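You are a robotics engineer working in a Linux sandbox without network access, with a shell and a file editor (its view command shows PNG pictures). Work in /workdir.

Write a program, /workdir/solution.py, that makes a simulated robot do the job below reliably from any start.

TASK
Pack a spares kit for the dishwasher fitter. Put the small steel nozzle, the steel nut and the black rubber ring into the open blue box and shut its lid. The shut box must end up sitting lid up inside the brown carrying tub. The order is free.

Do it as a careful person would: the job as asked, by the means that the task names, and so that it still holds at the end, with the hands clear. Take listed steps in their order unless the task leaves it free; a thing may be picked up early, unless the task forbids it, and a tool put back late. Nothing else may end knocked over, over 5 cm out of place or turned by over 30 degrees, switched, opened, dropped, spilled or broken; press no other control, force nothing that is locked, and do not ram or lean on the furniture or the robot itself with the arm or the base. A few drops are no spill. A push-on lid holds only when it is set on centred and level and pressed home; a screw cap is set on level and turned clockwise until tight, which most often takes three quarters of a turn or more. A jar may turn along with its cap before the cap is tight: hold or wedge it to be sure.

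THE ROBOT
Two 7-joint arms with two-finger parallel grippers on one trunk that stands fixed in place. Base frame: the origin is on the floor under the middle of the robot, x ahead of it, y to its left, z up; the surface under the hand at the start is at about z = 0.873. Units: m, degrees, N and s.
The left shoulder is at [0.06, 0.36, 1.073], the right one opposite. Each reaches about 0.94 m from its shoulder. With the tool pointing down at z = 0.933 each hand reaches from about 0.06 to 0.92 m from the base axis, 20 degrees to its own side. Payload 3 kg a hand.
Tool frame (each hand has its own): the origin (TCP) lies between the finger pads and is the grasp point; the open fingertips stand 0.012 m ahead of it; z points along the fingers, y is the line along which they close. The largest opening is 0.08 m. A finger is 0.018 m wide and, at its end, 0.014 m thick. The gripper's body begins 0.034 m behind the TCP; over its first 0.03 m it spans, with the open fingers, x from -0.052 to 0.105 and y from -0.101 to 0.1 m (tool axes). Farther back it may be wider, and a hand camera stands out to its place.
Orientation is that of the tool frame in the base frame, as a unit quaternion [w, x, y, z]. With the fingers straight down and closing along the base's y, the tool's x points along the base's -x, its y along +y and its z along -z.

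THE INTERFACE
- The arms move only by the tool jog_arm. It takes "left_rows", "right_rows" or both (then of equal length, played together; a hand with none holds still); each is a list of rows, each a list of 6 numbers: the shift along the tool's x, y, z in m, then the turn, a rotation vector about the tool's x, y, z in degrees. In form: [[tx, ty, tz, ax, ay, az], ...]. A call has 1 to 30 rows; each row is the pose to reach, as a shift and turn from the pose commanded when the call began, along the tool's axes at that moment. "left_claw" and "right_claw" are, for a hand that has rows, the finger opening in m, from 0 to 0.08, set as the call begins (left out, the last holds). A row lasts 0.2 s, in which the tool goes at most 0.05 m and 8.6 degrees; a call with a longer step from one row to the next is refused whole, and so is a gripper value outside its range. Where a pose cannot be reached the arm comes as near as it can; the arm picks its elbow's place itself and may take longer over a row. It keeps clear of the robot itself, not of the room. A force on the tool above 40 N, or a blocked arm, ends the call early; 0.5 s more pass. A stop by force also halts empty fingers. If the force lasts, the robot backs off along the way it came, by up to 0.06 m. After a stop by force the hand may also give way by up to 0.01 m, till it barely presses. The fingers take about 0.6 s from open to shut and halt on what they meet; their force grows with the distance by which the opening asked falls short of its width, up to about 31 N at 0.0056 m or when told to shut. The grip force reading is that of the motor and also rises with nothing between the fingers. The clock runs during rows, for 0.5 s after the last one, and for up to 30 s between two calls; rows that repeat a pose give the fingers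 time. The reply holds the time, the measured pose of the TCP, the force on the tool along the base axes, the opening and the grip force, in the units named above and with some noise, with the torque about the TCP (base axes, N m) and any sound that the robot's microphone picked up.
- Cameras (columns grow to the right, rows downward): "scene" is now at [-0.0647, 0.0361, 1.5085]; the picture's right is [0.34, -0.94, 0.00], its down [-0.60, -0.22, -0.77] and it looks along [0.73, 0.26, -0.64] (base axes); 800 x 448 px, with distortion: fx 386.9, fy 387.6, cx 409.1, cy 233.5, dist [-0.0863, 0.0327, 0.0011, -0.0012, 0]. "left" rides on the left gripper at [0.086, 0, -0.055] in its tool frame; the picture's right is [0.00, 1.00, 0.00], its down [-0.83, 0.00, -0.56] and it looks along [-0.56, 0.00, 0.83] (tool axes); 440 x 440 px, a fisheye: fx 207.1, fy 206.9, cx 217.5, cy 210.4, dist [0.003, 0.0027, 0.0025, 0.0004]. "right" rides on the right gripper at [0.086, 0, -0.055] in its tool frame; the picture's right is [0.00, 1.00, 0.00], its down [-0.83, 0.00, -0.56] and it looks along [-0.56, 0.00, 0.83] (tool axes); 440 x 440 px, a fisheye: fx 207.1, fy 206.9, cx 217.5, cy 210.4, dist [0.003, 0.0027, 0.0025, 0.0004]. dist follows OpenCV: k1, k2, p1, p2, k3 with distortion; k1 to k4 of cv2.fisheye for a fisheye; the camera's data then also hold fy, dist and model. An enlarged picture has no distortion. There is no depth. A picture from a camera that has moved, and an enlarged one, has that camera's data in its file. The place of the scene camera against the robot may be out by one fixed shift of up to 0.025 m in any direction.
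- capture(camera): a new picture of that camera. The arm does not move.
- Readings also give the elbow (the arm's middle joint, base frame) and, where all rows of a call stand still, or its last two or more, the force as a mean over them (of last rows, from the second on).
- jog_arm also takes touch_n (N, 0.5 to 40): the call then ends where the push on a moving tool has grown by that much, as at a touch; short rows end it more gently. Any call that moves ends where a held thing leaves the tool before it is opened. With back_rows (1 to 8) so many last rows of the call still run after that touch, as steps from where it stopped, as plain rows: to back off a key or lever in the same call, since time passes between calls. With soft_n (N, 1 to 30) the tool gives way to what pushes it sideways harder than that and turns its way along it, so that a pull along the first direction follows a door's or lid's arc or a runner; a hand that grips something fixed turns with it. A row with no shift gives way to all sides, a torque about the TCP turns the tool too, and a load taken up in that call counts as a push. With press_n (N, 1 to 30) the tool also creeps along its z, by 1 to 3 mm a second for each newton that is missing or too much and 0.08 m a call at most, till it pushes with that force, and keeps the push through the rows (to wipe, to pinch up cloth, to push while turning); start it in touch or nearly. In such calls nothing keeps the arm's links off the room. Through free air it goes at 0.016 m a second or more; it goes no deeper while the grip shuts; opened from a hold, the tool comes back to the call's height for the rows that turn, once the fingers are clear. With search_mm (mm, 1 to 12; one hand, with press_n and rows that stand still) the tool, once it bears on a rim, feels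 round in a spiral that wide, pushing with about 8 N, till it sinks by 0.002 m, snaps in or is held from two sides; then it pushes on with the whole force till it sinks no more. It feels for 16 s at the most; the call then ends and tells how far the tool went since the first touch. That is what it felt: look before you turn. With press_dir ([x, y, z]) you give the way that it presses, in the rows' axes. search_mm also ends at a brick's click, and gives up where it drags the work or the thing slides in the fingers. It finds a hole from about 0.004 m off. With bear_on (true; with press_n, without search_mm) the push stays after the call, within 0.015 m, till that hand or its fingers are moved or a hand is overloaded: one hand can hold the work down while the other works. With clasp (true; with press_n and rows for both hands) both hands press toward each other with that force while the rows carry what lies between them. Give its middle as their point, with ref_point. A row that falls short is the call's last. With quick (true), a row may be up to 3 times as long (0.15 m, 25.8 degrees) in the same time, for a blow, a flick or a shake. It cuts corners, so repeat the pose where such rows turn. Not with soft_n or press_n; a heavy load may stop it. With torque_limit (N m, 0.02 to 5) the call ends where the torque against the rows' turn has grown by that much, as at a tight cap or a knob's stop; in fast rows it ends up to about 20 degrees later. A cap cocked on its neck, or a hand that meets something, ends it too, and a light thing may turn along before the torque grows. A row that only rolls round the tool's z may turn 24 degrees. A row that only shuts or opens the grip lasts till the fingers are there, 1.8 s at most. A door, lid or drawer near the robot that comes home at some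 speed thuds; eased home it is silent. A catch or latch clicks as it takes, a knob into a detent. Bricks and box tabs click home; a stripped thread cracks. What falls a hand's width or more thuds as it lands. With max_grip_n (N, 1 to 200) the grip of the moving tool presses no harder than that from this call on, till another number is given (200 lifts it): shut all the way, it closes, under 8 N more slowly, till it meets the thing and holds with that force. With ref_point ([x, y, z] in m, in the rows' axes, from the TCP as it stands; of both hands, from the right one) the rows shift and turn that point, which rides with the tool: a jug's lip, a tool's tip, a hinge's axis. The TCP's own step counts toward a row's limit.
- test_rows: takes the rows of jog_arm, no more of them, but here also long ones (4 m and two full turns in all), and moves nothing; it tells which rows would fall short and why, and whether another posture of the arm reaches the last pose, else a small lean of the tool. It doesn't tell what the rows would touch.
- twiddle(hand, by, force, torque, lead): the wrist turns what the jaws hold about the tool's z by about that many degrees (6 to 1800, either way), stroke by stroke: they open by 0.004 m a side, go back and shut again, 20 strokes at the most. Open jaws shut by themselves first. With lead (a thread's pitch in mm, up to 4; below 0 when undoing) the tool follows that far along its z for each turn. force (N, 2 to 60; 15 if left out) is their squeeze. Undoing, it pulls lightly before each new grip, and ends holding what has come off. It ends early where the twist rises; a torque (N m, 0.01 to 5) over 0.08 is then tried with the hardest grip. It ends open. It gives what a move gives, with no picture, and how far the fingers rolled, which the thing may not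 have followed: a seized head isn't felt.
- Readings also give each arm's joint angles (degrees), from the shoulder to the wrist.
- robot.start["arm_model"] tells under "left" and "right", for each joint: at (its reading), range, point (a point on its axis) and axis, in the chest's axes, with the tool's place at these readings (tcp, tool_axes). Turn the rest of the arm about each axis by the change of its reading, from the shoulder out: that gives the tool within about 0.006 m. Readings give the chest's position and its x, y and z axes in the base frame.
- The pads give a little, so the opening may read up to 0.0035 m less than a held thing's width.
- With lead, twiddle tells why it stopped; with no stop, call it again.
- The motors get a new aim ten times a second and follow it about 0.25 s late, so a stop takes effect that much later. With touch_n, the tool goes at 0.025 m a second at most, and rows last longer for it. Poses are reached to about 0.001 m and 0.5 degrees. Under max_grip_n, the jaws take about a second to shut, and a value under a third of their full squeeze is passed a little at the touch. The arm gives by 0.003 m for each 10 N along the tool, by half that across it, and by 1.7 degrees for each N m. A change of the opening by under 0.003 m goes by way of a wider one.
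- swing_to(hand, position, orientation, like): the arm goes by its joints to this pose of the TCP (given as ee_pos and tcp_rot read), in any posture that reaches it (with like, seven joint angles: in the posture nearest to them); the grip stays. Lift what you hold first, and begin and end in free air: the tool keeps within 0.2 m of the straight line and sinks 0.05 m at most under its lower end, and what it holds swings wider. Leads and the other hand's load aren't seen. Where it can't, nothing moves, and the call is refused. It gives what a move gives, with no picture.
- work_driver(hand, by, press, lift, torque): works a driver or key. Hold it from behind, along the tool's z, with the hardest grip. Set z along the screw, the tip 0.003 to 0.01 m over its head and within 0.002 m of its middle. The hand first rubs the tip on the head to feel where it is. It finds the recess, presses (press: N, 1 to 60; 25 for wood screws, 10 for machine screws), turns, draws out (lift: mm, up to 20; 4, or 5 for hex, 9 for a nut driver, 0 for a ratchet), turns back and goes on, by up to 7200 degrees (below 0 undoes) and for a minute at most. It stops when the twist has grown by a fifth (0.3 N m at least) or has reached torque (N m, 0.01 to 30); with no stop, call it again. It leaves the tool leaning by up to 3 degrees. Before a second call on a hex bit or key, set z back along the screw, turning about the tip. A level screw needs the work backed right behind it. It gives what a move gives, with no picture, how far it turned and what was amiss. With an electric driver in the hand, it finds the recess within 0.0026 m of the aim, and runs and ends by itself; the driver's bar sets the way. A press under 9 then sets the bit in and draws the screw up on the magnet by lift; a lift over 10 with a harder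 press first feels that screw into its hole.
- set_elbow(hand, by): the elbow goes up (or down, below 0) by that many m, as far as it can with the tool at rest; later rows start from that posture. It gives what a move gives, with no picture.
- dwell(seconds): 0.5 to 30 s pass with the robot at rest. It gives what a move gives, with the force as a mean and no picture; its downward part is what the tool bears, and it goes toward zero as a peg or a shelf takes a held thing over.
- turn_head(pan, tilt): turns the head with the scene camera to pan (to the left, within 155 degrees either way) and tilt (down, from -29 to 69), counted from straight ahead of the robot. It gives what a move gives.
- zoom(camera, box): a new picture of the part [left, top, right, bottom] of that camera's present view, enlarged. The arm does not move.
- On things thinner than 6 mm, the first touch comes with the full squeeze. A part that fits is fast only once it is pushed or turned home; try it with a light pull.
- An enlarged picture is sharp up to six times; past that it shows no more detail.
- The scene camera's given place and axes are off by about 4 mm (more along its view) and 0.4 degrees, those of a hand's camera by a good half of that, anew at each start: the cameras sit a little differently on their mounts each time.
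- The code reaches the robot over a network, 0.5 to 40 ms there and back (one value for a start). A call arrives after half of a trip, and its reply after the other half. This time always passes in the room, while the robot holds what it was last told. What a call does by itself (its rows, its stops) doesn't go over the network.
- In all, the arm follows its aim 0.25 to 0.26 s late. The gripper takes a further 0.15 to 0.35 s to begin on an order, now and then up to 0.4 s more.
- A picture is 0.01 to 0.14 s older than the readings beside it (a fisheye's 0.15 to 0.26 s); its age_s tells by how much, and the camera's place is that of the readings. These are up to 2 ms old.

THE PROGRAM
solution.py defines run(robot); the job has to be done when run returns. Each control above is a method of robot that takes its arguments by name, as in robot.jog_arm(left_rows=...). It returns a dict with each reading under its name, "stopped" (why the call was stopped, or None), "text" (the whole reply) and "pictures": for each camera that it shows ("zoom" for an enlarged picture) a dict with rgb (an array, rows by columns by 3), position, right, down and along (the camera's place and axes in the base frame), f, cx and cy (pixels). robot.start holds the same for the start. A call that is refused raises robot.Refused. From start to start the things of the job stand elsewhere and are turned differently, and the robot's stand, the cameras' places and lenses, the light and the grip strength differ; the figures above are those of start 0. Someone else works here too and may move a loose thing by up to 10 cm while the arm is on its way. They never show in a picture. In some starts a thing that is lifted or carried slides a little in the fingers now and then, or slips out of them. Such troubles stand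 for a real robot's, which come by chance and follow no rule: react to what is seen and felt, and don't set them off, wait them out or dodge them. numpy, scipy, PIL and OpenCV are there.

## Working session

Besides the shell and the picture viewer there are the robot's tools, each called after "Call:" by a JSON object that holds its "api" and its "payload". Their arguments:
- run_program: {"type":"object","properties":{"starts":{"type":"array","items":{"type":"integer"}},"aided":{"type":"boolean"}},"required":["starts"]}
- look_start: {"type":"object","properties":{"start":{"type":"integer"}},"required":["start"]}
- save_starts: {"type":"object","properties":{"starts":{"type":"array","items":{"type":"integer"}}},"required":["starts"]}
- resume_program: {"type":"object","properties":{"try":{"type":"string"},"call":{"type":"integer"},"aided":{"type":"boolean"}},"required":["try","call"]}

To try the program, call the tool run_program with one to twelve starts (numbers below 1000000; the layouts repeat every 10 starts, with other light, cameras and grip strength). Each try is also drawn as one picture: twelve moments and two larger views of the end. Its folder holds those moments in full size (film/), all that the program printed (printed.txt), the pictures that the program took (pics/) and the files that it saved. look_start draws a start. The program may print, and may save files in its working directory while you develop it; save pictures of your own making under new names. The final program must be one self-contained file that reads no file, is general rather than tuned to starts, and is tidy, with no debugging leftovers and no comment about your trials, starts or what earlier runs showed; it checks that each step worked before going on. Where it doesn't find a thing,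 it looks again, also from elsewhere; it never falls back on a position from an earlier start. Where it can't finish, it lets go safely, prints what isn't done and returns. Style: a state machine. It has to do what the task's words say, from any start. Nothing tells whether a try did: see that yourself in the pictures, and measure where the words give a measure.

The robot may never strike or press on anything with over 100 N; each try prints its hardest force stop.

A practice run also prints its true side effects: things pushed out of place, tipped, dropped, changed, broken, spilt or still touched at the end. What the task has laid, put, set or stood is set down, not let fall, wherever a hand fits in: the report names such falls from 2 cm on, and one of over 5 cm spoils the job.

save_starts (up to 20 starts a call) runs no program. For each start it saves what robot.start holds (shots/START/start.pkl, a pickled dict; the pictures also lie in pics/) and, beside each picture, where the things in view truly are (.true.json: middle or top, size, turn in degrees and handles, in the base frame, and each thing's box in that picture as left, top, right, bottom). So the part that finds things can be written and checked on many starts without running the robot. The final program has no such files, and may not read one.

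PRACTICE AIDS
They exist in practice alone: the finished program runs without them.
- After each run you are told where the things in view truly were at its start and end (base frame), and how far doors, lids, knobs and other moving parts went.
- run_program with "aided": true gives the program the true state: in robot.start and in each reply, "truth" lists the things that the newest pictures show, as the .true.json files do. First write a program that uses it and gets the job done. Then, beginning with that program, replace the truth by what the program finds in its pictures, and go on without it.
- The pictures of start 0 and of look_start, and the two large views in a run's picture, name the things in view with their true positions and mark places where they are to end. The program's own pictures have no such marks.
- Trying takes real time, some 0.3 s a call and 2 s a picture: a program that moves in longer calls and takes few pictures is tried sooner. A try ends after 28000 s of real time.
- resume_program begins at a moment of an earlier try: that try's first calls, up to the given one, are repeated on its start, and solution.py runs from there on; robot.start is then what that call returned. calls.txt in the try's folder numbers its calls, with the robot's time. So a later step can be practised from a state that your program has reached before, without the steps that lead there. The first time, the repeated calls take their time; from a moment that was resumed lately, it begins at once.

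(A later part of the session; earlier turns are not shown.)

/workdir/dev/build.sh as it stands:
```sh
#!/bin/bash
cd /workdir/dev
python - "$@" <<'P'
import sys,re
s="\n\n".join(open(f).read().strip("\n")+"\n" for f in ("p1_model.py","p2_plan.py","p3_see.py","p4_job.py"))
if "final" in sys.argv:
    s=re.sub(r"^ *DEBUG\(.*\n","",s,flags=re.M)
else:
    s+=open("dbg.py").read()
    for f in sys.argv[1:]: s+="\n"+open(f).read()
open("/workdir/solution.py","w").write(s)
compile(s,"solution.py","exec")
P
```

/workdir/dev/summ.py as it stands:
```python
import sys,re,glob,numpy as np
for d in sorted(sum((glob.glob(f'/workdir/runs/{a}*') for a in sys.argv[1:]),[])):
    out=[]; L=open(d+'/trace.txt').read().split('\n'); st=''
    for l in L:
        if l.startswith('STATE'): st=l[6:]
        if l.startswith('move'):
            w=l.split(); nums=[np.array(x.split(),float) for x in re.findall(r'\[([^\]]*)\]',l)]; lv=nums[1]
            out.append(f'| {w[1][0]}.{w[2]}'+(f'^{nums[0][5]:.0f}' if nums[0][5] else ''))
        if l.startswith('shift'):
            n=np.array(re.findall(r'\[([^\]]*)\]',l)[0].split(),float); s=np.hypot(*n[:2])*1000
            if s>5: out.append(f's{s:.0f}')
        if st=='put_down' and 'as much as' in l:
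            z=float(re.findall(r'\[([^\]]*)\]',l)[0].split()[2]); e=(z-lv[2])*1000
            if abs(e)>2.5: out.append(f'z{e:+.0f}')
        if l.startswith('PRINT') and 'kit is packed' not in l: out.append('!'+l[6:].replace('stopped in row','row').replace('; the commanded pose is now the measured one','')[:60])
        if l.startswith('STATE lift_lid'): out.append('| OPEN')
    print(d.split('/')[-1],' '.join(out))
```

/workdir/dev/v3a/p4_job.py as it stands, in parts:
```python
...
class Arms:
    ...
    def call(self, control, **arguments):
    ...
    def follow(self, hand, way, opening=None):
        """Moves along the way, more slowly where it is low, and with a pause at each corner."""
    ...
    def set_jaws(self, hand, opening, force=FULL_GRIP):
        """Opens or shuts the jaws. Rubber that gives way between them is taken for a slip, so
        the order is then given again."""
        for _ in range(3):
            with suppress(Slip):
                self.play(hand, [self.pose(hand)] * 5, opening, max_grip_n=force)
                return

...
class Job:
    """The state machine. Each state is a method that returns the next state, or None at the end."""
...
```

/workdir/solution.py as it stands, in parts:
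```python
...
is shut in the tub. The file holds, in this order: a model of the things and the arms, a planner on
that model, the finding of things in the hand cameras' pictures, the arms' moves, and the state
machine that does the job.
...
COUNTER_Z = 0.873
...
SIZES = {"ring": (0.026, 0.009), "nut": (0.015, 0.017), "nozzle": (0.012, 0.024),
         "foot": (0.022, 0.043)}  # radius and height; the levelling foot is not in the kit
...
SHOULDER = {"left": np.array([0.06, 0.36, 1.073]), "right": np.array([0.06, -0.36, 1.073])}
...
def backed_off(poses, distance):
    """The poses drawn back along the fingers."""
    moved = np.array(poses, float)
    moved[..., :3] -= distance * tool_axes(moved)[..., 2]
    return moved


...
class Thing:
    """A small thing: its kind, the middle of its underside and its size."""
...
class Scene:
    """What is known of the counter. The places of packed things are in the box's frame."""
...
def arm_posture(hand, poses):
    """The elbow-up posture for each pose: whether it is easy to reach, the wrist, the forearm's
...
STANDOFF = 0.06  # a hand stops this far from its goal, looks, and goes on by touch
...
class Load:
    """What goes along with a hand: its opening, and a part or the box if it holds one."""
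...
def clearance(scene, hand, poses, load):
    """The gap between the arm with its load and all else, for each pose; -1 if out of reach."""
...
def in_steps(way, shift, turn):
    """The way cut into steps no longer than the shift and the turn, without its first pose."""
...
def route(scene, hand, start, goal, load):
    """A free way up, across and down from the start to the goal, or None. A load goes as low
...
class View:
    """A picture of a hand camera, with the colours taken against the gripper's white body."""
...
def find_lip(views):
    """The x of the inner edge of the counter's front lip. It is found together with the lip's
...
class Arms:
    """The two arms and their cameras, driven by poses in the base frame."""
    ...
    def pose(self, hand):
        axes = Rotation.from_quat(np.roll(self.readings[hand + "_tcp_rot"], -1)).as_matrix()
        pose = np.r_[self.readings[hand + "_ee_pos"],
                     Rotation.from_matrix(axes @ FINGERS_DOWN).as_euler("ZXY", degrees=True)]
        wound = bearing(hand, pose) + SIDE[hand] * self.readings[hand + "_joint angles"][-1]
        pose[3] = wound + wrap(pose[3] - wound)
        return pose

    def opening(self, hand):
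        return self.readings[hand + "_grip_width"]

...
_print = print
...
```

```bash
cd /workdir; python dev/summ.py 036; cut -c1-210 runs/036_start60/trace.txt | grep -v "zoom\|^tile\|capture" | sed -n 1,200p
```

```text
036_start50 | l.box s7 | l.ring !carry: no free way was found for the left hand | l.ring !carry: no free way was found for the left hand | l.ring !carry: no free way was found for the left hand | l.ring | r.nut | l.nozzle z+4 | l.box
036_start51 | r.ring^-12 | r.nut^12 | r.nozzle^-12 | r.box | l.box
036_start52 | r.ring s5 | r.nut | l.nozzle | l.box
036_start53 | r.ring^-12 | r.nut^-12 | r.nozzle^-12 | r.box
036_start54 | r.box | r.ring | r.nut | r.nozzle^-12 | r.box
036_start55 | r.ring^12 s6 | r.nut^12 | r.nozzle | r.box^-12
036_start56 | r.ring^-12 | r.nut^12 | r.nozzle^-12 | r.box
036_start57 | r.ring | r.nut | r.nozzle | l.box^-12 s6
036_start58 | r.ring^12 | r.nut^12 | r.nozzle^-12 | r.box
036_start59 | r.ring !put_down: row 3 (right hand): the held thing left the tool | r.nut | r.nozzle^-24 | l.box s16
036_start60 | l.box !reach: the box or its lid is not where it should be | l.ring^-12 !carry: row 1 (left hand): the held thing left the tool | r.ring^12 | l.box z+10 !inspect: the box or its lid is not where it should be !The tub and the box, standing on its base, were not both fou !Not done: the nut is not in the box; the nozzle is not in th
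036_start61 | r.ring^-12 | r.box s6 | r.nut s5 | r.nozzle | l.box s6
STATE survey
   1 3.200 r [0.289 -0.520 1.270 -0.115 0.000 0.000] F [0.9, 0.7, -0.1] w 0.080 0.000  
   2 set_elbow 
   3 6.400 l [0.560 0.360 1.240 -0.000 0.000 0.000] F [0.4, -0.2, 0.6] w 0.080 0.000  
   5 9.100 l [0.600 0.080 1.240 -0.000 0.000 0.000] F [-0.4, 0.0, -0.1] w 0.080 0.100  
   7 12.900 l [0.288 0.519 1.270 0.000 0.000 0.000] F [-0.4, 0.3, 0.6] w 0.080 0.100  
   8 set_elbow 
   9 17.200 r [0.481 -0.161 1.239 0.000 0.000 0.000] F [-0.5, -0.4, -0.1] w 0.080 0.100  
   11 19.900 r [0.600 -0.419 1.241 -0.115 0.000 0.000] F [-1.0, 0.1, -0.3] w 0.080 0.100  
tub 0.026 [0.652 0.352 0.873 94.1]
box 0.027 [0.646 -0.067 0.873 113.7] 105.000 0.326 [0.606 -0.094 0.873 14.3] 0.000
   13 44.000 r [0.679 -0.180 1.238 -0.115 0.000 0.000] F [-0.1, -0.5, 0.0] w 0.080 0.100  
   22 55.900 r [0.501 -0.087 1.240 -0.115 0.000 0.000] F [0.6, -0.2, 0.6] w 0.080 0.000  
STATE choose
STATE reach
move left box [0.706 -0.040 0.903 -66.3 -8.5 0.000] [0.647 -0.023 0.903 -30.0 -8.5 0.000] None
   27 81.500 r [0.292 -0.520 1.272 0.458 0.000 0.000] F [-0.4, -1.1, -0.7] w 0.080 0.100  
   28 set_elbow 
   29 87.100 l [0.658 -0.001 1.099 -66.3 -8.6 -0.108] F [0.3, 0.8, -0.3] w 0.030 0.000  
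   30 93.700 l [0.712 -0.035 0.966 -66.3 -8.6 -0.108] F [-0.2, -0.3, 0.5] w 0.030 0.000  
   31 94.600 l [0.715 -0.037 0.962 -66.2 -8.5 0.371] F [-0.4, 0.5, -0.2] w 0.030 0.000  
box 0.032 [0.581 -0.120 0.873 104.4] 105.000
PRINT reach: the box or its lid is not where it should be
STATE recover
   33 98.600 l [0.722 -0.033 1.021 -66.2 -8.5 0.371] F [-0.4, 0.5, -0.1] w 0.030 0.000  
   34 104.800 l [0.291 0.522 1.268 -0.000 -0.229 -0.229] F [0.0, 0.5, 0.0] w 0.030 0.000  
   35 106.400 l [0.291 0.522 1.268 -0.115 -0.229 -0.229] F [-0.4, -0.6, -0.9] w 0.030 0.100  
STATE survey
   36 108.900 l [0.559 0.359 1.239 0.000 0.000 0.115] F [-0.8, -0.6, 0.3] w 0.030 0.200  
   38 111.600 l [0.599 0.081 1.240 0.115 0.000 0.115] F [-0.4, -0.9, 1.1] w 0.030 0.100  
   40 115.400 l [0.292 0.519 1.270 -0.114 0.229 -0.114] F [0.3, 0.3, 0.4] w 0.030 0.200  
   41 set_elbow 
   42 119.600 r [0.481 -0.160 1.239 -0.344 0.000 0.000] F [-0.2, 0.8, 0.3] w 0.080 0.000  
   44 122.300 r [0.600 -0.420 1.240 0.344 0.230 0.114] F [0.2, -0.5, -0.4] w 0.080 0.100  
tub 0.024 [0.653 0.351 0.873 94.2]
box 0.030 [0.581 -0.116 0.873 105.2] 105.000 0.276 [0.543 -0.124 0.873 199.5] 0.000
   46 146.100 r [0.681 -0.275 1.239 -0.344 -0.458 -0.001] F [-0.3, 0.6, -0.6] w 0.080 0.100  
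   54 156.600 r [0.559 -0.466 1.240 0.115 0.229 -0.344] F [0.6, -0.1, -0.2] w 0.080 0.100  
   61 167.800 r [0.559 0.106 1.241 90.0 0.243 -0.081] F [-0.2, 0.4, 0.0] w 0.080 0.000  
STATE choose
STATE reach
move left ring [0.448 -0.268 0.888 0.000 0.000 -12.0] [0.602 -0.152 0.892 -139.8 0.000 -12.0] True
   64 175.600 r [0.291 -0.521 1.270 0.115 0.114 -0.115] F [-0.1, 0.2, 0.0] w 0.080 0.100  
   65 set_elbow 
   66 181.900 l [0.403 -0.267 1.102 0.216 -0.138 -12.0] F [-0.7, -0.2, -0.3] w 0.070 0.200  
   67 188.500 l [0.433 -0.268 0.955 -0.240 -0.090 -12.1] F [-0.8, 0.1, 0.5] w 0.070 0.000  
   68 189.600 l [0.436 -0.268 0.947 -0.240 -0.090 -12.1] F [-0.2, 0.4, -0.6] w 0.070 0.100  
near ring 0.669 [0.446 -0.270] nut 0.537 [0.438 -0.270]
shift [-0.002 -0.001 0.000 0.000 0.000 0.000] [0.004]
STATE grip
   71 191.200 l [0.433 -0.270 0.947 0.275 0.432 -11.9] F [-0.6, -0.6, -0.8] w 0.070 0.100  
   72 194.400 l [0.446 -0.270 0.892 0.216 -0.138 -12.0] F [-0.1, 0.2, -0.7] w 0.070 0.100  
   73 197.200 l [0.446 -0.270 0.887 -0.342 0.036 -12.0] F [0.5, -0.1, 0.8] w 0.070 0.100 stopped in row 12 (left hand): the force on the tool changed by as much as was asked; the commanded  
   74 201.200 l [0.446 -0.270 0.887 -0.342 0.036 -12.0] F [0.6, 0.0, 0.5] w 0.038 1.100  
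   75 202.700 l [0.432 -0.269 0.947 0.204 -0.252 -11.9] F [0.2, -0.5, -0.5] w 0.038 1.400  
STATE carry
   76 209.400 l [0.603 -0.149 1.097 -133.1 -0.276 -11.9] F [0.3, -0.6, -1.0] w 0.038 0.900  
   77 210.600 l [0.610 -0.144 1.098 -140.0 0.292 -12.0] F [-0.5, -0.6, -0.1] w 0.038 0.800  
   78 217.100 l [0.611 -0.144 0.951 -140.0 0.214 -12.2] F [-0.6, 0.1, -0.6] w 0.038 1.600  
   79 217.900 l [0.611 -0.144 0.952 -140.0 -0.136 -11.8] F [-0.5, 0.1, -0.1] w 0.035 0.000 stopped in row 1 (left hand): the held thing left the tool; the commanded pose is now the measured o 
PRINT carry: stopped in row 1 (left hand): the held thing left the tool; the commanded pose is now the measured one
STATE recover
   80 219.500 l [0.611 -0.144 0.952 -140.1 -0.205 -11.7] F [-0.4, 0.3, 0.7] w 0.010 0.000  
   81 221.600 l [0.616 -0.141 0.981 -140.1 -0.205 -11.7] F [-0.8, -0.1, -0.2] w 0.000 9.700  
   82 228.300 l [0.401 -0.268 1.099 -0.138 -0.216 -12.0] F [0.2, -0.2, 0.4] w 0.000 9.700  
   83 229.000 l [0.401 -0.269 1.099 0.252 0.204 -11.9] F [-0.1, -0.9, 0.5] w 0.000 9.300  
   84 235.800 l [0.431 -0.271 0.956 -0.264 -0.318 -11.9] F [-0.3, -0.5, 0.3] w 0.000 9.200  
   85 236.900 l [0.434 -0.269 0.947 0.377 0.306 -11.8] F [-0.5, -0.4, 0.9] w 0.000 9.400  
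   86 240.200 l [0.445 -0.269 0.895 -0.138 -0.216 -11.9] F [0.3, -1.1, 0.4] w 0.000 10.200  
   87 242.400 l [0.445 -0.270 0.890 -0.240 -0.089 -12.4] F [0.6, -0.4, -0.3] w 0.000 9.200  
   88 243.100 l [0.445 -0.270 0.891 -0.240 -0.089 -12.4] F [-0.7, 0.1, -0.5] w 0.000 9.900  
   89 245.200 l [0.445 -0.270 0.891 -0.240 -0.089 -12.4] F [-0.8, -0.2, -0.8] w 0.058 0.000  
   90 246.800 l [0.433 -0.270 0.950 -0.240 -0.089 -12.4] F [0.3, 0.2, -0.1] w 0.058 0.100  
   91 249.900 l [0.421 -0.270 1.009 -0.240 -0.089 -12.4] F [0.7, 0.7, -0.6] w 0.058 0.000  
   92 256.500 l [0.288 0.519 1.271 0.000 0.000 0.229] F [0.0, 0.3, -0.2] w 0.058 0.100  
   93 258.400 l [0.288 0.519 1.271 -0.000 0.000 0.229] F [0.4, 0.4, 0.7] w 0.030 0.000  
STATE survey
   94 261.000 l [0.560 0.360 1.240 0.115 0.229 -0.000] F [-0.5, 0.6, 0.1] w 0.030 0.000  
   96 263.600 l [0.600 0.080 1.240 0.229 -0.115 -0.114] F [0.3, 0.3, 0.1] w 0.030 0.000  
   98 267.400 l [0.291 0.522 1.272 0.000 0.115 -0.115] F [-0.3, 1.0, 0.1] w 0.030 0.100  
   99 set_elbow 
   100 271.400 r [0.480 -0.160 1.240 0.115 0.114 -0.115] F [-0.4, -0.1, 0.2] w 0.080 0.000  
   102 274.000 r [0.599 -0.421 1.238 0.115 0.114 -0.115] F [-0.5, 0.1, -0.2] w 0.080 0.100  
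tub 0.024 [0.653 0.351 0.873 94.0]
box 0.031 [0.582 -0.116 0.873 105.1] 105.000 0.276 [0.542 -0.126 0.873 198.4] 0.000
   104 293.500 r [0.681 -0.275 1.240 0.001 -0.344 0.229] F [0.5, -0.1, -0.8] w 0.080 0.000  
   112 303.900 r [0.559 -0.465 1.240 -0.459 0.228 0.230] F [0.5, 0.4, 0.7] w 0.080 0.000  
   119 314.700 r [0.558 0.106 1.240 90.1 -0.162 0.000] F [0.3, -0.4, -1.2] w 0.080 0.000  
STATE choose
STATE reach
move right ring [0.616 -0.144 0.892 30.0 0.000 12.0] [0.613 -0.149 0.892 40.1 0.000 12.0] True
   122 320.100 r [0.628 -0.138 1.099 30.3 -0.151 12.2] F [0.1, 0.5, -0.4] w 0.070 0.000  
   123 326.600 r [0.628 -0.137 0.950 30.1 -0.207 12.1] F [0.5, 0.0, -0.1] w 0.070 0.000  
   124 327.300 r [0.626 -0.137 0.951 29.6 0.265 11.8] F [-0.6, -0.3, -0.1] w 0.070 0.000  
near ring 0.826 [0.614 -0.143] nut 0.508 [0.611 -0.144]
shift [-0.002 0.001 0.000 0.000 0.000 0.000] [0.005]
STATE grip
   127 328.900 r [0.624 -0.137 0.951 30.0 -0.219 12.1] F [0.0, -0.8, 0.7] w 0.070 0.100  
   128 332.100 r [0.615 -0.143 0.896 30.0 0.343 11.9] F [-0.3, -0.9, 0.1] w 0.070 0.100  
   129 334.500 r [0.614 -0.142 0.891 30.0 -0.109 12.0] F [0.0, 0.4, 0.0] w 0.070 0.100 stopped in row 9 (right hand): the force on the tool changed by as much as was asked; the commanded  
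   130 339.200 r [0.614 -0.142 0.891 30.0 -0.109 12.0] F [0.6, -0.1, 0.1] w 0.036 0.500  
   131 340.800 r [0.625 -0.137 0.951 30.0 -0.109 12.0] F [-0.4, 0.5, -0.4] w 0.036 0.800  
STATE carry
   132 342.700 r [0.622 -0.141 0.953 40.3 0.256 12.0] F [-0.3, 0.3, 0.4] w 0.036 0.800  
   133 343.600 r [0.623 -0.141 0.951 40.3 -0.305 11.8] F [-0.3, -0.8, 0.2] w 0.036 1.000  
box 0.043 [0.583 -0.111 0.873 105.5] 105.000
STATE put_down
   135 345.400 r [0.624 -0.135 0.951 40.2 -0.052 11.9] F [-0.6, -0.1, -0.9] w 0.036 0.500  
   136 348.700 r [0.615 -0.142 0.900 40.7 0.160 12.3] F [1.4, -0.5, 0.3] w 0.036 0.600  
   137 351.100 r [0.615 -0.143 0.893 40.7 -0.106 11.9] F [0.2, 0.5, -0.4] w 0.036 1.300  
   138 351.800 r [0.615 -0.143 0.895 40.7 -0.149 11.8] F [0.6, 0.4, -0.1] w 0.036 0.900  
   139 353.700 r [0.615 -0.143 0.895 40.7 -0.149 11.8] F [0.0, 0.5, -0.5] w 0.058 0.000  
   140 355.300 r [0.625 -0.135 0.954 40.7 -0.149 11.8] F [0.5, 0.9, 0.0] w 0.058 0.000  
STATE inspect
   141 359.500 r [0.682 -0.086 1.240 -0.115 0.458 0.115] F [-0.6, -0.8, 0.2] w 0.058 0.000  
box 0.021 [0.583 -0.114 0.873 105.1] 105.000
STATE choose
STATE reach
move left box [0.646 -0.097 0.903 -74.9 -8.5 0.000] [0.541 -0.023 0.903 30.0 -8.5 0.000] None
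   144 373.600 r [0.289 -0.520 1.273 0.115 -0.229 0.000] F [0.4, -0.5, 0.3] w 0.058 0.000  
   145 set_elbow 
   146 379.200 l [0.600 -0.054 1.098 -74.8 -8.7 0.008] F [0.1, -0.2, 0.1] w 0.030 0.100  
   147 385.800 l [0.653 -0.094 0.967 -74.8 -8.7 0.008] F [-0.4, -0.3, -1.2] w 0.030 0.100  
   148 386.700 l [0.655 -0.094 0.962 -74.8 -8.1 0.014] F [0.0, -0.4, 0.4] w 0.030 0.100  
box 0.038 [0.582 -0.117 0.873 105.0] 105.000
shift [-0.000 -0.003 0.000 -0.094 0.000 0.000] [0.010]
STATE grip
   150 388.600 l [0.655 -0.098 0.962 -75.3 -8.6 0.042] F [0.0, -1.0, 0.0] w 0.030 0.000  
   151 391.700 l [0.646 -0.101 0.907 -74.8 -8.6 -0.083] F [0.0, -0.7, -0.7] w 0.030 0.100  
   152 393.400 l [0.646 -0.100 0.903 -74.8 -8.6 -0.083] F [-0.2, -0.6, 0.3] w 0.030 0.000  
   153 395.400 l [0.646 -0.100 0.903 -74.7 -8.3 0.139] F [-0.3, 0.3, 0.6] w 0.003 27.600  
   154 396.900 l [0.655 -0.098 0.962 -75.3 -8.4 -0.136] F [1.0, -0.6, -2.4] w 0.003 28.500  
STATE carry
   155 401.300 l [0.536 -0.015 0.963 29.8 -8.6 0.378] F [-0.2, -0.8, -2.8] w 0.003 28.100  
STATE put_down
   156 402.400 l [0.537 -0.016 0.962 30.2 -8.2 -0.041] F [0.3, -0.2, -2.6] w 0.003 27.900  
   157 405.800 l [0.540 -0.022 0.913 30.2 -8.6 -0.174] F [-0.1, -0.2, -2.2] w 0.003 28.200 stopped in row 14 (left hand): the force on the tool changed by as much as was asked; the commanded  
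   158 407.800 l [0.540 -0.022 0.913 30.2 -8.6 -0.174] F [0.6, -0.3, 0.2] w 0.030 0.100  
   159 409.300 l [0.536 -0.015 0.972 30.2 -8.6 -0.174] F [-0.3, -0.5, -0.6] w 0.030 0.000  
STATE inspect
   160 415.500 l [0.559 -0.105 1.240 -90.1 0.243 -0.243] F [0.4, 0.4, 0.2] w 0.030 0.000  
box 0.432 [0.538 -0.026 0.873 211.0] 105.000
PRINT inspect: the box or its lid is not where it should be
STATE recover
   162 417.800 l [0.559 -0.105 1.240 -90.1 0.243 -0.243] F [0.0, -0.2, 0.0] w 0.030 0.000  
STATE survey
   163 421.300 l [0.560 0.361 1.242 -0.229 0.115 0.000] F [0.1, 0.7, 0.9] w 0.030 0.100  
   165 423.900 l [0.601 0.079 1.239 0.115 0.000 0.115] F [0.2, 0.4, -0.4] w 0.030 0.100  
   167 427.800 l [0.289 0.518 1.271 0.115 0.000 0.115] F [-0.1, -0.5, -0.5] w 0.030 0.100  
   168 set_elbow 
   169 432.200 r [0.479 -0.159 1.240 -0.114 0.115 -0.229] F [0.7, 0.1, 0.4] w 0.058 0.000  
   171 434.800 r [0.601 -0.421 1.239 -0.000 0.115 0.458] F [-0.4, 0.4, -0.2] w 0.058 0.100  
tub 0.027 [0.652 0.353 0.873 94.1]
box 0.297 [0.550 -0.036 0.873 207.3] 105.000 0.306 [0.579 -0.092 0.873 210.2] 0.000
   173 455.800 r [0.680 -0.200 1.240 0.343 -0.344 -0.228] F [0.2, -0.8, -1.3] w 0.058 0.100  
   175 458.800 r [0.458 -0.518 1.239 -0.344 0.228 0.230] F [-0.4, 0.1, -0.4] w 0.058 0.100  
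   177 460.900 r [0.289 -0.521 1.270 0.344 -0.000 -0.115] F [0.1, -0.7, 0.4] w 0.058 0.100  
   178 set_elbow 
   179 464.900 l [0.460 0.150 1.240 0.115 0.000 0.115] F [0.0, 1.0, 0.4] w 0.030 0.200  
   181 467.300 l [0.681 0.299 1.241 -0.000 0.000 0.000] F [-0.4, -0.2, 0.0] w 0.030 0.200  
tub 0.026 [0.652 0.351 0.873 94.3]
box 0.270 [0.556 -0.049 0.873 208.5] 105.000 0.290 [0.579 -0.095 0.873 209.4] 0.000
PRINT The tub and the box, standing on its base, were not both found.
   183 498.900 l [0.681 0.299 1.241 -0.000 0.000 0.000] F [1.0, -0.4, -0.2] w 0.030 0.000  
   184 502.200 l [0.289 0.521 1.269 -0.000 0.000 -0.115] F [-0.5, -0.4, -0.2] w 0.030 0.100  
PRINT Not done: the nut is not in the box; the nozzle is not in the box; the box is not in the tub; the lid is not pressed shut.
```

View /workdir/runs/036_start60/film.png

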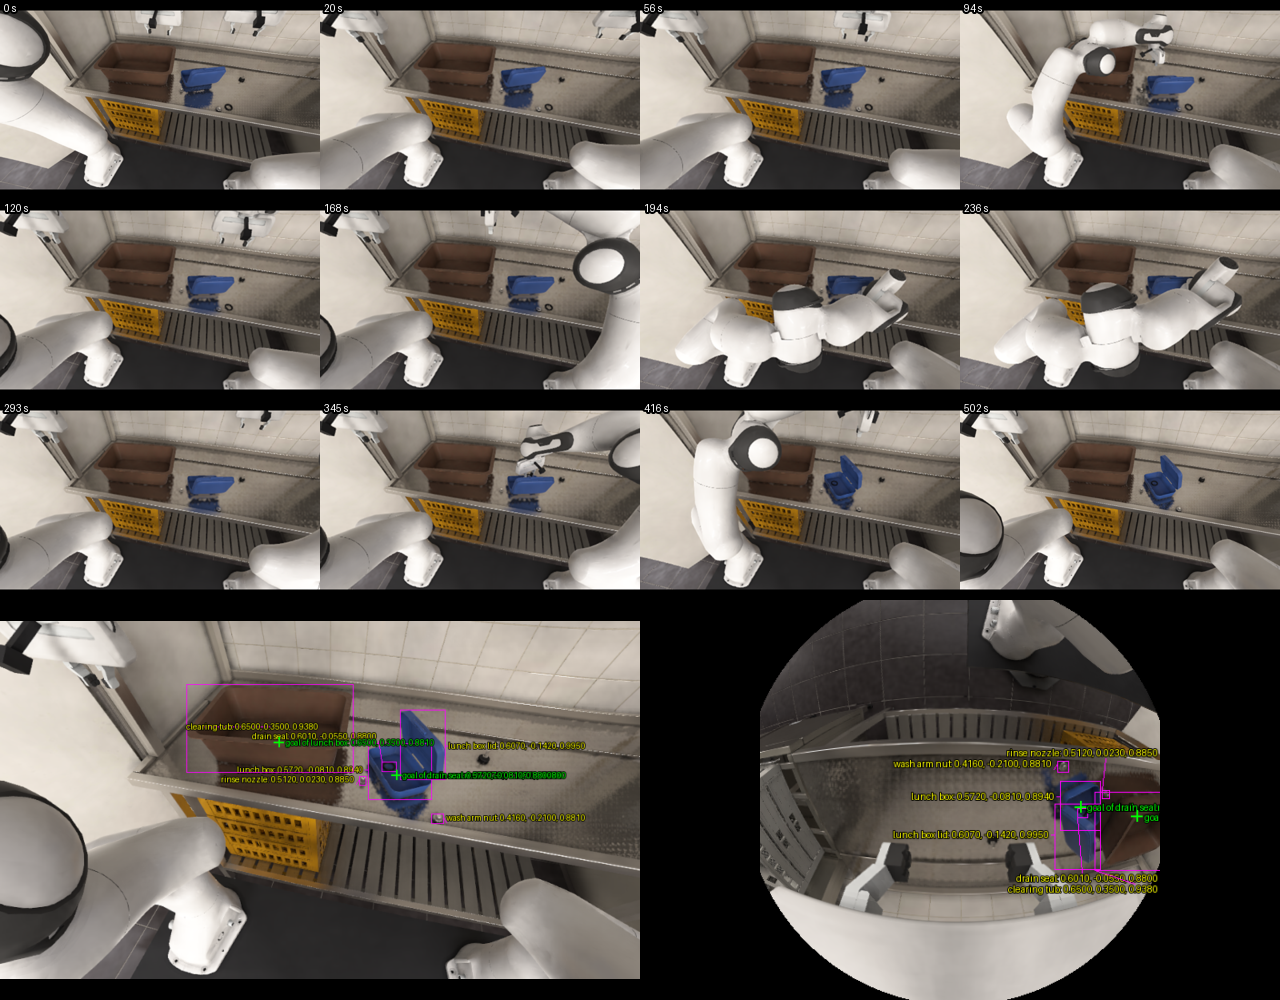

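```bash
cd /workdir; cut -c1-210 runs/036_start50/trace.txt | grep -v "zoom\|^tile\|capture" | sed -n 18,75p; grep -n "^move\|^shift\|^box" runs/036_start50/trace.txt | cut -c1-200 | head -40; sed -n 155,160p runs/036_start60/calls.txt | cut -c1-200; cat dev/x4.py dev/x_common.py | head -60
```

```text
   28 set_elbow 
   29 84.500 l [0.655 -0.002 1.097 -66.1 -8.3 -0.227] F [-0.5, -0.4, 0.7] w 0.030 0.100  
   30 91.100 l [0.711 -0.034 0.968 -66.1 -8.6 0.320] F [0.9, -0.5, -0.9] w 0.030 0.100  
   31 92.100 l [0.713 -0.037 0.962 -66.1 -8.6 -0.096] F [0.5, 0.5, 0.3] w 0.030 0.000  
box 0.041 [0.650 -0.068 0.873 112.8] 105.000
shift [0.006 -0.003 0.000 -1.080 0.000 0.000] [0.010]
STATE grip
   33 94.000 l [0.719 -0.040 0.963 -67.1 -8.5 -0.107] F [-0.1, -0.1, 0.9] w 0.030 0.000  
   34 97.100 l [0.711 -0.042 0.907 -67.1 -8.5 -0.107] F [0.2, 0.0, -0.2] w 0.030 0.100  
   35 98.700 l [0.711 -0.042 0.903 -67.3 -8.6 0.227] F [0.8, -0.9, -0.1] w 0.030 0.000  
   36 100.600 l [0.711 -0.042 0.903 -67.3 -8.1 0.226] F [-0.4, -0.2, 0.5] w 0.003 32.000  
   37 102.100 l [0.721 -0.040 0.962 -67.3 -8.9 -0.118] F [-0.9, -0.2, -1.4] w 0.003 32.000  
STATE carry
   38 104.500 l [0.650 -0.014 0.963 -30.1 -8.5 0.213] F [-0.9, -0.4, -2.4] w 0.003 31.400  
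STATE put_down
   39 105.600 l [0.652 -0.016 0.963 -29.8 -8.4 -0.207] F [0.0, 0.5, -2.2] w 0.003 32.300  
   40 109.100 l [0.647 -0.022 0.910 -30.1 -8.6 0.071] F [-1.3, -0.3, -2.1] w 0.003 31.800  
   41 111.600 l [0.647 -0.022 0.903 -30.1 -8.6 0.183] F [0.8, 0.4, -3.0] w 0.003 31.800 stopped in row 10 (left hand): the force on the tool changed by as much as was asked; the commanded  
   42 112.900 l [0.647 -0.024 0.903 -30.1 -8.6 0.183] F [1.6, 1.7, 2.4] w 0.003 32.200  
   43 115.700 l [0.646 -0.024 0.903 -30.1 -8.6 0.183] F [0.1, 0.1, -0.2] w 0.030 0.100  
   44 117.200 l [0.651 -0.017 0.961 -30.1 -8.5 -0.041] F [0.8, -1.0, 0.4] w 0.030 0.100  
STATE inspect
   45 121.800 l [0.559 -0.104 1.239 -89.8 0.000 0.162] F [-0.4, -0.1, 0.5] w 0.030 0.000  
box 0.030 [0.613 -0.079 0.873 150.2] 105.000
STATE choose
STATE reach
move left ring [0.445 -0.270 0.886 -30.0 0.000 0.000] [0.583 -0.051 0.890 -94.8 0.000 0.000] True
   47 127.800 l [0.446 -0.270 1.098 -30.3 0.060 -0.221] F [-0.1, 0.4, -1.0] w 0.070 0.100  
   48 134.300 l [0.445 -0.271 0.952 -29.7 -0.052 -0.251] F [0.0, 0.3, 0.0] w 0.070 0.000  
   49 135.300 l [0.446 -0.269 0.947 -30.0 -0.089 0.332] F [0.3, 0.2, -0.3] w 0.070 0.000  
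near ring 0.794 [0.444 -0.267] nut 0.530 [0.441 -0.263]
shift [-0.001 0.003 0.000 0.000 0.000 0.000] [0.016]
STATE grip
   52 136.900 l [0.444 -0.267 0.947 -30.0 -0.089 0.332] F [0.6, -0.2, 0.3] w 0.070 0.100  
   53 140.000 l [0.444 -0.268 0.890 -30.1 0.030 -0.111] F [0.0, 0.3, -0.4] w 0.070 0.100  
   54 142.800 l [0.444 -0.267 0.885 -30.1 0.000 0.000] F [-0.2, -0.6, 1.0] w 0.070 0.000 stopped in row 11 (left hand): the force on the tool changed by as much as was asked; the commanded  
   55 146.900 l [0.444 -0.267 0.886 -30.1 0.000 0.000] F [-0.1, -0.7, -0.4] w 0.037 1.700  
   56 148.400 l [0.445 -0.266 0.947 -29.5 -0.082 -0.140] F [0.0, 0.6, -0.1] w 0.037 1.200  
STATE carry
PRINT carry: no free way was found for the left hand
STATE recover
   57 150.300 l [0.445 -0.266 0.946 -29.5 -0.082 -0.140] F [0.5, -0.3, -0.5] w 0.037 1.800  
   58 152.400 l [0.444 -0.267 0.976 -29.5 -0.082 -0.140] F [0.2, 0.4, -0.4] w 0.037 1.100  
   59 154.800 l [0.445 -0.268 0.953 -30.1 0.060 -0.221] F [0.8, -0.1, -0.8] w 0.037 1.100  
   60 155.900 l [0.446 -0.267 0.947 -30.1 0.060 -0.221] F [-0.7, 0.5, -0.2] w 0.037 1.400  
   61 159.400 l [0.443 -0.267 0.894 -30.0 0.022 0.362] F [-0.5, 0.3, 1.0] w 0.037 1.400  
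   62 161.600 l [0.445 -0.267 0.888 -30.0 0.022 0.362] F [-0.4, 0.2, 0.3] w 0.037 1.600  
   63 162.300 l [0.445 -0.267 0.889 -30.0 -0.059 0.221] F [-0.5, -0.5, -0.5] w 0.037 1.100  
   64 164.200 l [0.445 -0.267 0.889 -30.0 -0.059 0.221] F [0.3, -0.3, -0.5] w 0.058 0.000  
   65 165.800 l [0.445 -0.268 0.949 -30.1 -0.030 0.111] F [0.6, 0.1, -0.3] w 0.058 0.100  
   66 169.100 l [0.444 -0.267 1.009 -30.1 -0.030 0.111] F [-0.7, 0.1, -0.1] w 0.058 0.200  
   67 175.600 l [0.286 0.519 1.268 0.458 0.001 0.229] F [1.0, -0.6, -0.2] w 0.058 0.100  
   68 177.600 l [0.286 0.519 1.269 0.458 0.001 0.229] F [0.3, 0.4, -0.1] w 0.030 0.100  
STATE survey
   69 180.100 l [0.560 0.359 1.241 -0.229 0.000 -0.115] F [-0.4, 1.2, -0.3] w 0.030 0.100  
   71 182.700 l [0.600 0.081 1.239 -0.115 0.000 -0.115] F [0.5, 0.4, 0.3] w 0.030 0.000  
   73 186.500 l [0.289 0.520 1.268 -0.229 0.000 -0.115] F [-0.1, -0.4, 0.0] w 0.030 0.100  
   74 set_elbow 
15:box 0.044 [0.645 -0.067 0.873 113.9] 105.000 0.313 [0.603 -0.093 0.873 199.5] 0.000
42:move left box [0.705 -0.040 0.903 -66.1 -8.5 0.000] [0.647 -0.023 0.903 -30.0 -8.5 0.000] None
49:box 0.041 [0.650 -0.068 0.873 112.8] 105.000
50:shift [0.006 -0.003 0.000 -1.080 0.000 0.000] [0.010]
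69:box 0.030 [0.613 -0.079 0.873 150.2] 105.000
72:move left ring [0.445 -0.270 0.886 -30.0 0.000 0.000] [0.583 -0.051 0.890 -94.8 0.000 0.000] True
79:shift [-0.001 0.003 0.000 0.000 0.000 0.000] [0.016]
113:box 0.051 [0.610 -0.080 0.873 150.0] 105.000 0.356 [0.587 -0.112 0.873 221.4] 0.000
134:move left ring [0.445 -0.268 0.886 -195.0 0.000 0.000] [0.581 -0.051 0.890 -145.0 0.000 0.000] True
144:shift [0.003 -0.001 0.000 0.000 0.000 0.000] [0.016]
179:box 0.054 [0.610 -0.080 0.873 150.2] 105.000 0.357 [0.586 -0.113 0.873 221.7] 0.000
200:move left ring [0.445 -0.268 0.886 -45.0 0.000 0.000] [0.656 -0.081 0.890 -94.8 0.000 0.000] True
209:shift [0.000 0.003 0.000 0.000 0.000 0.000] [0.008]
243:box 0.055 [0.610 -0.080 0.873 150.3] 105.000 0.356 [0.586 -0.112 0.873 41.2] 0.000
264:move left ring [0.447 -0.268 0.886 -180.0 0.000 0.000] [0.656 -0.080 0.890 -144.7 0.000 0.000] True
273:shift [0.003 0.001 0.000 0.000 0.000 0.000] [0.008]
285:box 0.098 [0.610 -0.079 0.873 151.6] 105.000
296:box 0.031 [0.613 -0.078 0.873 149.7] 105.000
301:move right nut [0.415 -0.211 0.886 0.000 0.000 0.000] [0.572 -0.029 0.890 9.7 0.000 0.000] True
310:shift [-0.001 0.001 0.000 0.000 0.000 0.000] [0.006]
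322:box 0.070 [0.610 -0.080 0.873 149.7] 105.000
333:box 0.034 [0.609 -0.080 0.873 150.4] 105.000
338:move left nozzle [0.510 0.024 0.886 -60.0 0.000 0.000] [0.590 -0.073 0.890 -119.6 0.000 0.000] True
347:shift [0.003 0.002 0.000 0.000 0.000 0.000] [-0.001]
359:box 0.106 [0.614 -0.082 0.873 149.5] 105.000
370:box 0.048 [0.613 -0.079 0.873 149.7] 105.000
375:move left box [0.646 -0.022 0.903 -30.3 -8.5 0.000] [0.648 0.421 0.908 4.2 -8.5 0.000] None
379:box 0.089 [0.614 -0.079 0.873 149.6] 105.000
380:shift [0.001 -0.001 0.000 -0.123 0.000 0.000] [0.010]
400:box 0.047 [0.650 0.357 0.878 184.0] 105.000
414:box 0.029 [0.650 0.357 0.878 184.1] 0.000
428:box 0.029 [0.650 0.357 0.878 184.0] 0.000
155 401.3 s jog_arm
156 402.4 s jog_arm
157 405.8 s jog_arm
158 407.8 s jog_arm
159 409.3 s jog_arm
160 415.5 s jog_arm
def _ring(a,h):
    r=a.call('capture',camera=h); t=[t for t in r.get('truth',[]) if t['name']=='drain seal']
    if not t: return None
    return np.array(t[0]['centre']),t[0]['tilt']
def _say(a,h,tag):
    c=_ring(a,h); p=a.pose(h)
    _print(len(_LOG)-1,tag,'w',a.opening(h),a.readings[h+'_finger_force'],'z',round(p[2],4),'ring',None if c is None else ((c[0]-p[:3])@tool_axes(p)).round(3),c and c[1],c and c[0][2])
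    return c
def _run(robot):
    j=Job(robot); a=j.arms; h=j.hand='right'; rng=np.random.default_rng(2); yaw0=a.pose(h)[3]
    a.follow(h,[raised(a.pose(h),0.04)]); c=_ring(a,h); ws=[]
    sq=j.squeeze
    def squeeze(): sq(); ws.append(round(a.opening(h)*1000,1))
    j.squeeze=squeeze
    for i in range(60):
        pitch=(0,12,-12)[i%3]; ws.clear()
        take=np.r_[c[0][:2]+rng.normal(0,0.0015,2),COUNTER_Z+pinch_height(pitch),yaw0+rng.uniform(-30,30),0,pitch]
        j.move=Transfer(h,take,take,Load(0.052,Thing('ring',c[0],*SIZES['ring'])),0)
        a.follow(h,[backed_off(take,0.04),backed_off(take,0.004)],0.07)
        a.feel(h,raised(take,-0.005),0.0007,2.5); z=a.pose(h)[2]
        j.squeeze(); note=''; w1=None
        try:
            a.follow(h,[backed_off(take,0.04)]); w1=a.opening(h)
            j.lower(take)
        except Setback as e: note=str(e)[-70:]
        w2=a.opening(h); z2=a.pose(h)[2]
        j.release(); c=_ring(a,h)
        _print(len(_LOG)-1,i,pitch,ws,w1,w2,round(z2-z,4),note,c)
        if c is None or c[0][2]>0.89: _print('STUCK'); return

def true_scene_from(job):
    T = {t['name']: t for l in _LOG for t in l[2].get('truth', [])}
    st = lambda n: np.array([*T[n]['centre'][:2], T[n]['foot_top_z'][0], T[n]['yaw']])
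    return T, st
def truth(names=('lunch box', 'lunch box lid')):
    T = {t['name']: t for l in _LOG for t in l[2].get('truth', [])}
    return [(T[n]['centre'], T[n].get('yaw'), T[n].get('tilt'), T[n].get('now')) for n in names if n in T]
```

```bash
cd /workdir; grep "^tile" runs/036_start50/trace.txt | head -14 | cut -c1-200; cat > dev/t_r50.py <<'E'
import sys,pickle; sys.path.insert(0,'/workdir'); import os; os.chdir('/tmp')
from solution import *
import solution as S
L=pickle.load(open('/workdir/runs/036_start50/log.pkl','rb'))
class R: start=L[0][2]
a=Arms(R); views=[]
for i,(c,k,r) in enumerate(L[:13]):
    a.readings.update(r)
    if c=='capture': h=k['camera']; views.append(View(r['pictures'][h],a.pose(h),a.opening(h)))
lip=find_lip(views); S._print(lip)
T=lambda k,x,y: Thing(k,np.array([x,y,COUNTER_Z]),*SIZES[k])
ring=T('ring',.444,-.267)
sc=Scene(lip,np.array([.652,.352,.873,94.1]),np.array([.613,-.079,.873,150.2]),loose=[T('nut',.415,-.211),T('nozzle',.51,.024)])
load=Load(0.052,ring)
goal=backed_off(np.array([0.583,-0.051,0.890,-94.8,0,0]),STANDOFF)
for st in ([.445,-.27,.9465,-30,0,0],[.445,-.266,.947,-29.5,-.08,-.14]):
  for slack in (0,.002,.004,.006):
    s=replace(sc,slack=slack); st=np.array(st)
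    w=route(s,'left',st,goal,load)
    S._print(slack,clearance(s,'left',np.array([st,goal]),load), None if w is None else np.round(w,3).tolist())
    if w: 
        p=in_steps(w,0.012,5); S._print(clearance(s,'left',p,load).round(3), np.linalg.norm(arm_posture('left',p)[1]-SHOULDER['left'],axis=1).max())
E
python dev/t_r50.py
```

```text
tile [0.694 -0.060 0.873]
tile [0.734 -0.260 0.873]
tile [0.594 -0.320 0.873]
tile [0.794 -0.080 0.873]
tile [0.654 0.010 0.873]
tile [0.774 -0.340 0.873] foot 0.619 [0.723 -0.389]
tile [0.634 -0.440 0.873] foot 0.636 [0.722 -0.388]
tile [0.494 -0.140 0.873] nut 0.701 [0.415 -0.210] nut~ 0.210 [0.415 -0.209] nozzle~ 0.210 [0.415 -0.209]
tile [0.484 0.040 0.873] nozzle 0.648 [0.511 0.023] nut~ 0.190 [0.509 0.021] nozzle~ 0.190 [0.509 0.021]
tile [0.494 -0.300 0.873] ring 0.849 [0.445 -0.270] nut 0.711 [0.415 -0.210] nut 0.577 [0.444 -0.267] nut~ 0.206 [0.415 -0.209] nozzle~ 0.206 [0.415 -0.209] nut~ 0.400 [0.445 -0.262] nozzle~ 0.400 [0.
tile [0.494 -0.260 0.873] ring 0.818 [0.445 -0.268] nut 0.707 [0.415 -0.211] nut 0.621 [0.445 -0.270] nut~ 0.287 [0.416 -0.214] nozzle~ 0.287 [0.416 -0.214] nut~ 0.368 [0.447 -0.272] nozzle~ 0.368 [0.
tile [0.674 -0.340 0.873] foot 0.641 [0.722 -0.391]
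tile [0.494 -0.440 0.873]
tile [0.634 -0.520 0.873]
0.3940000000000002
0 [0.01053113 0.02594706] [[0.445, -0.27, 0.946, -30.0, 0.0, 0.0], [0.445, -0.27, 0.946, -30.0, 0.0, 0.0], [0.445, -0.27, 1.063, -30.0, 0.0, 0.0], [0.396, -0.086, 1.063, -62.4, 0.0, 0.0], [0.583, -0.051, 1.063, -94.8, 0.0, 0.0], [0.583, -0.051, 0.95, -94.8, 0.0, 0.0]]
[0.008 0.009 0.012 0.011 0.012 0.015 0.021 0.03  0.04  0.05  0.047 0.045
 0.042 0.04  0.034 0.027 0.021 0.017 0.015 0.016 0.021 0.026 0.031 0.037
 0.045 0.053 0.046 0.037 0.03  0.025 0.021 0.021 0.023 0.028 0.034 0.039
 0.046 0.054 0.062 0.068 0.072 0.077 0.07  0.064 0.059 0.055 0.052 0.049
 0.042 0.035 0.03  0.026] 0.6795091299196698
0.002 [0.01253113 0.02794706] [[0.445, -0.27, 0.946, -30.0, 0.0, 0.0], [0.445, -0.27, 0.946, -30.0, 0.0, 0.0], [0.445, -0.27, 1.063, -30.0, 0.0, 0.0], [0.396, -0.086, 1.063, -62.4, 0.0, 0.0], [0.583, -0.051, 1.063, -94.8, 0.0, 0.0], [0.583, -0.051, 0.95, -94.8, 0.0, 0.0]]
[0.01  0.011 0.014 0.013 0.014 0.017 0.023 0.032 0.042 0.052 0.049 0.047
 0.044 0.042 0.036 0.029 0.023 0.019 0.017 0.018 0.023 0.028 0.033 0.039
 0.047 0.055 0.048 0.039 0.032 0.027 0.023 0.023 0.025 0.03  0.036 0.041
 0.048 0.056 0.064 0.07  0.074 0.079 0.072 0.066 0.061 0.057 0.054 0.051
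 0.044 0.037 0.032 0.028] 0.6795091299196698
0.004 [0.01453113 0.02994706] [[0.445, -0.27, 0.946, -30.0, 0.0, 0.0], [0.445, -0.27, 0.946, -30.0, 0.0, 0.0], [0.445, -0.27, 1.063, -30.0, 0.0, 0.0], [0.396, -0.086, 1.063, -62.4, 0.0, 0.0], [0.583, -0.051, 1.063, -94.8, 0.0, 0.0], [0.583, -0.051, 0.95, -94.8, 0.0, 0.0]]
[0.012 0.013 0.016 0.015 0.016 0.019 0.025 0.034 0.044 0.054 0.051 0.049
 0.046 0.044 0.038 0.031 0.025 0.021 0.019 0.02  0.025 0.03  0.035 0.041
 0.049 0.057 0.05  0.041 0.034 0.029 0.025 0.025 0.027 0.032 0.038 0.043
 0.05  0.058 0.066 0.072 0.076 0.081 0.074 0.068 0.063 0.059 0.056 0.053
 0.046 0.039 0.034 0.03 ] 0.6795091299196698
0.006 [0.01653113 0.03194706] [[0.445, -0.27, 0.946, -30.0, 0.0, 0.0], [0.445, -0.27, 0.946, -30.0, 0.0, 0.0], [0.445, -0.27, 1.063, -30.0, 0.0, 0.0], [0.396, -0.086, 1.063, -62.4, 0.0, 0.0], [0.583, -0.051, 1.063, -94.8, 0.0, 0.0], [0.583, -0.051, 0.95, -94.8, 0.0, 0.0]]
[0.014 0.015 0.018 0.017 0.018 0.021 0.027 0.036 0.046 0.056 0.053 0.051
 0.048 0.046 0.04  0.033 0.027 0.023 0.021 0.022 0.027 0.032 0.037 0.043
 0.051 0.059 0.052 0.043 0.036 0.031 0.027 0.027 0.029 0.034 0.04  0.045
 0.052 0.06  0.068 0.074 0.078 0.083 0.076 0.07  0.065 0.061 0.058 0.055
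 0.048 0.041 0.036 0.032] 0.6795091299196698
0 [0.00696012 0.02594706] None
0.002 [0.00896012 0.02794706] [[0.445, -0.266, 0.947, -29.5, -0.08, -0.14], [0.445, -0.266, 0.947, -29.5, -0.08, -0.14], [0.445, -0.266, 1.063, -29.5, -0.08, -0.14], [0.396, -0.083, 1.063, -62.15, -0.04, -0.07], [0.583, -0.051, 1.063, -94.8, 0.0, 0.0], [0.583, -0.051, 0.95, -94.8, 0.0, 0.0]]
[0.007 0.007 0.011 0.01  0.01  0.014 0.021 0.03  0.04  0.051 0.048 0.046
 0.043 0.04  0.033 0.026 0.021 0.017 0.016 0.019 0.023 0.028 0.034 0.041
 0.048 0.057 0.048 0.04  0.033 0.028 0.025 0.025 0.027 0.031 0.038 0.042
 0.048 0.056 0.064 0.07  0.074 0.079 0.072 0.066 0.061 0.057 0.054 0.051
 0.044 0.037 0.032 0.028] 0.6756168798604261
0.004 [0.01096012 0.02994706] [[0.445, -0.266, 0.947, -29.5, -0.08, -0.14], [0.445, -0.266, 0.947, -29.5, -0.08, -0.14], [0.445, -0.266, 1.063, -29.5, -0.08, -0.14], [0.396, -0.083, 1.063, -62.15, -0.04, -0.07], [0.583, -0.051, 1.063, -94.8, 0.0, 0.0], [0.583, -0.051, 0.95, -94.8, 0.0, 0.0]]
[0.009 0.009 0.013 0.012 0.012 0.016 0.023 0.032 0.042 0.053 0.05  0.048
 0.045 0.042 0.035 0.028 0.023 0.019 0.018 0.021 0.025 0.03  0.036 0.043
 0.05  0.059 0.05  0.042 0.035 0.03  0.027 0.027 0.029 0.033 0.04  0.044
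 0.05  0.058 0.066 0.072 0.076 0.081 0.074 0.068 0.063 0.059 0.056 0.053
 0.046 0.039 0.034 0.03 ] 0.6756168798604261
0.006 [0.01296012 0.03194706] [[0.445, -0.266, 0.947, -29.5, -0.08, -0.14], [0.445, -0.266, 0.947, -29.5, -0.08, -0.14], [0.445, -0.266, 1.063, -29.5, -0.08, -0.14], [0.396, -0.083, 1.063, -62.15, -0.04, -0.07], [0.583, -0.051, 1.063, -94.8, 0.0, 0.0], [0.583, -0.051, 0.95, -94.8, 0.0, 0.0]]
[0.011 0.011 0.015 0.014 0.014 0.018 0.025 0.034 0.044 0.055 0.052 0.05
 0.047 0.044 0.037 0.03  0.025 0.021 0.02  0.023 0.027 0.032 0.038 0.045
 0.052 0.061 0.052 0.044 0.037 0.032 0.029 0.029 0.031 0.035 0.042 0.046
 0.052 0.06  0.068 0.074 0.078 0.083 0.076 0.07  0.065 0.061 0.058 0.055
 0.048 0.041 0.036 0.032] 0.6756168798604261
```

```bash
cd /workdir; cat > dev/x5.py <<'E'
def _st(a,h,tag):
    r=a.call('capture',camera=h); T={t['name']:t for t in r.get('truth',[])}
    b,l=T.get('lunch box'),T.get('lunch box lid')
    _print(tag,a.pose(h).round(4),a.readings[h+'_contact_force'],a.readings[h+'_torque'],a.opening(h), b and (b['centre'],b.get('tilt')), l and {k:v for k,v in l.items() if k in('now','turned_to','angle','joint')})
    return T
def _run(robot):
    j=Job(robot); a=j.arms; h='left' if a.opening('left')<0.012 else 'right'
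    T=_st(a,h,'begin'); _print(T.get('lunch box lid'))
    r=a.call('dwell',seconds=1); _print({k:v for k,v in r.items() if 'mean' in k})
    for i in range(2):
        r=a.call('jog_arm',**{h+'_rows':[[0]*6]*10},press_n=5); _print(r['text'][:600]); _st(a,h,'pressed')
        r=a.call('dwell',seconds=1); _print({k:v for k,v in r.items() if 'mean' in k})
    a.set_jaws(h,0.03); _st(a,h,'open'); a.follow(h,[backed_off(a.pose(h),0.06)]); a.call('dwell',seconds=5); _st(a,h,'end')
E
dev/build.sh x5.py
```

```text
(no output)
```

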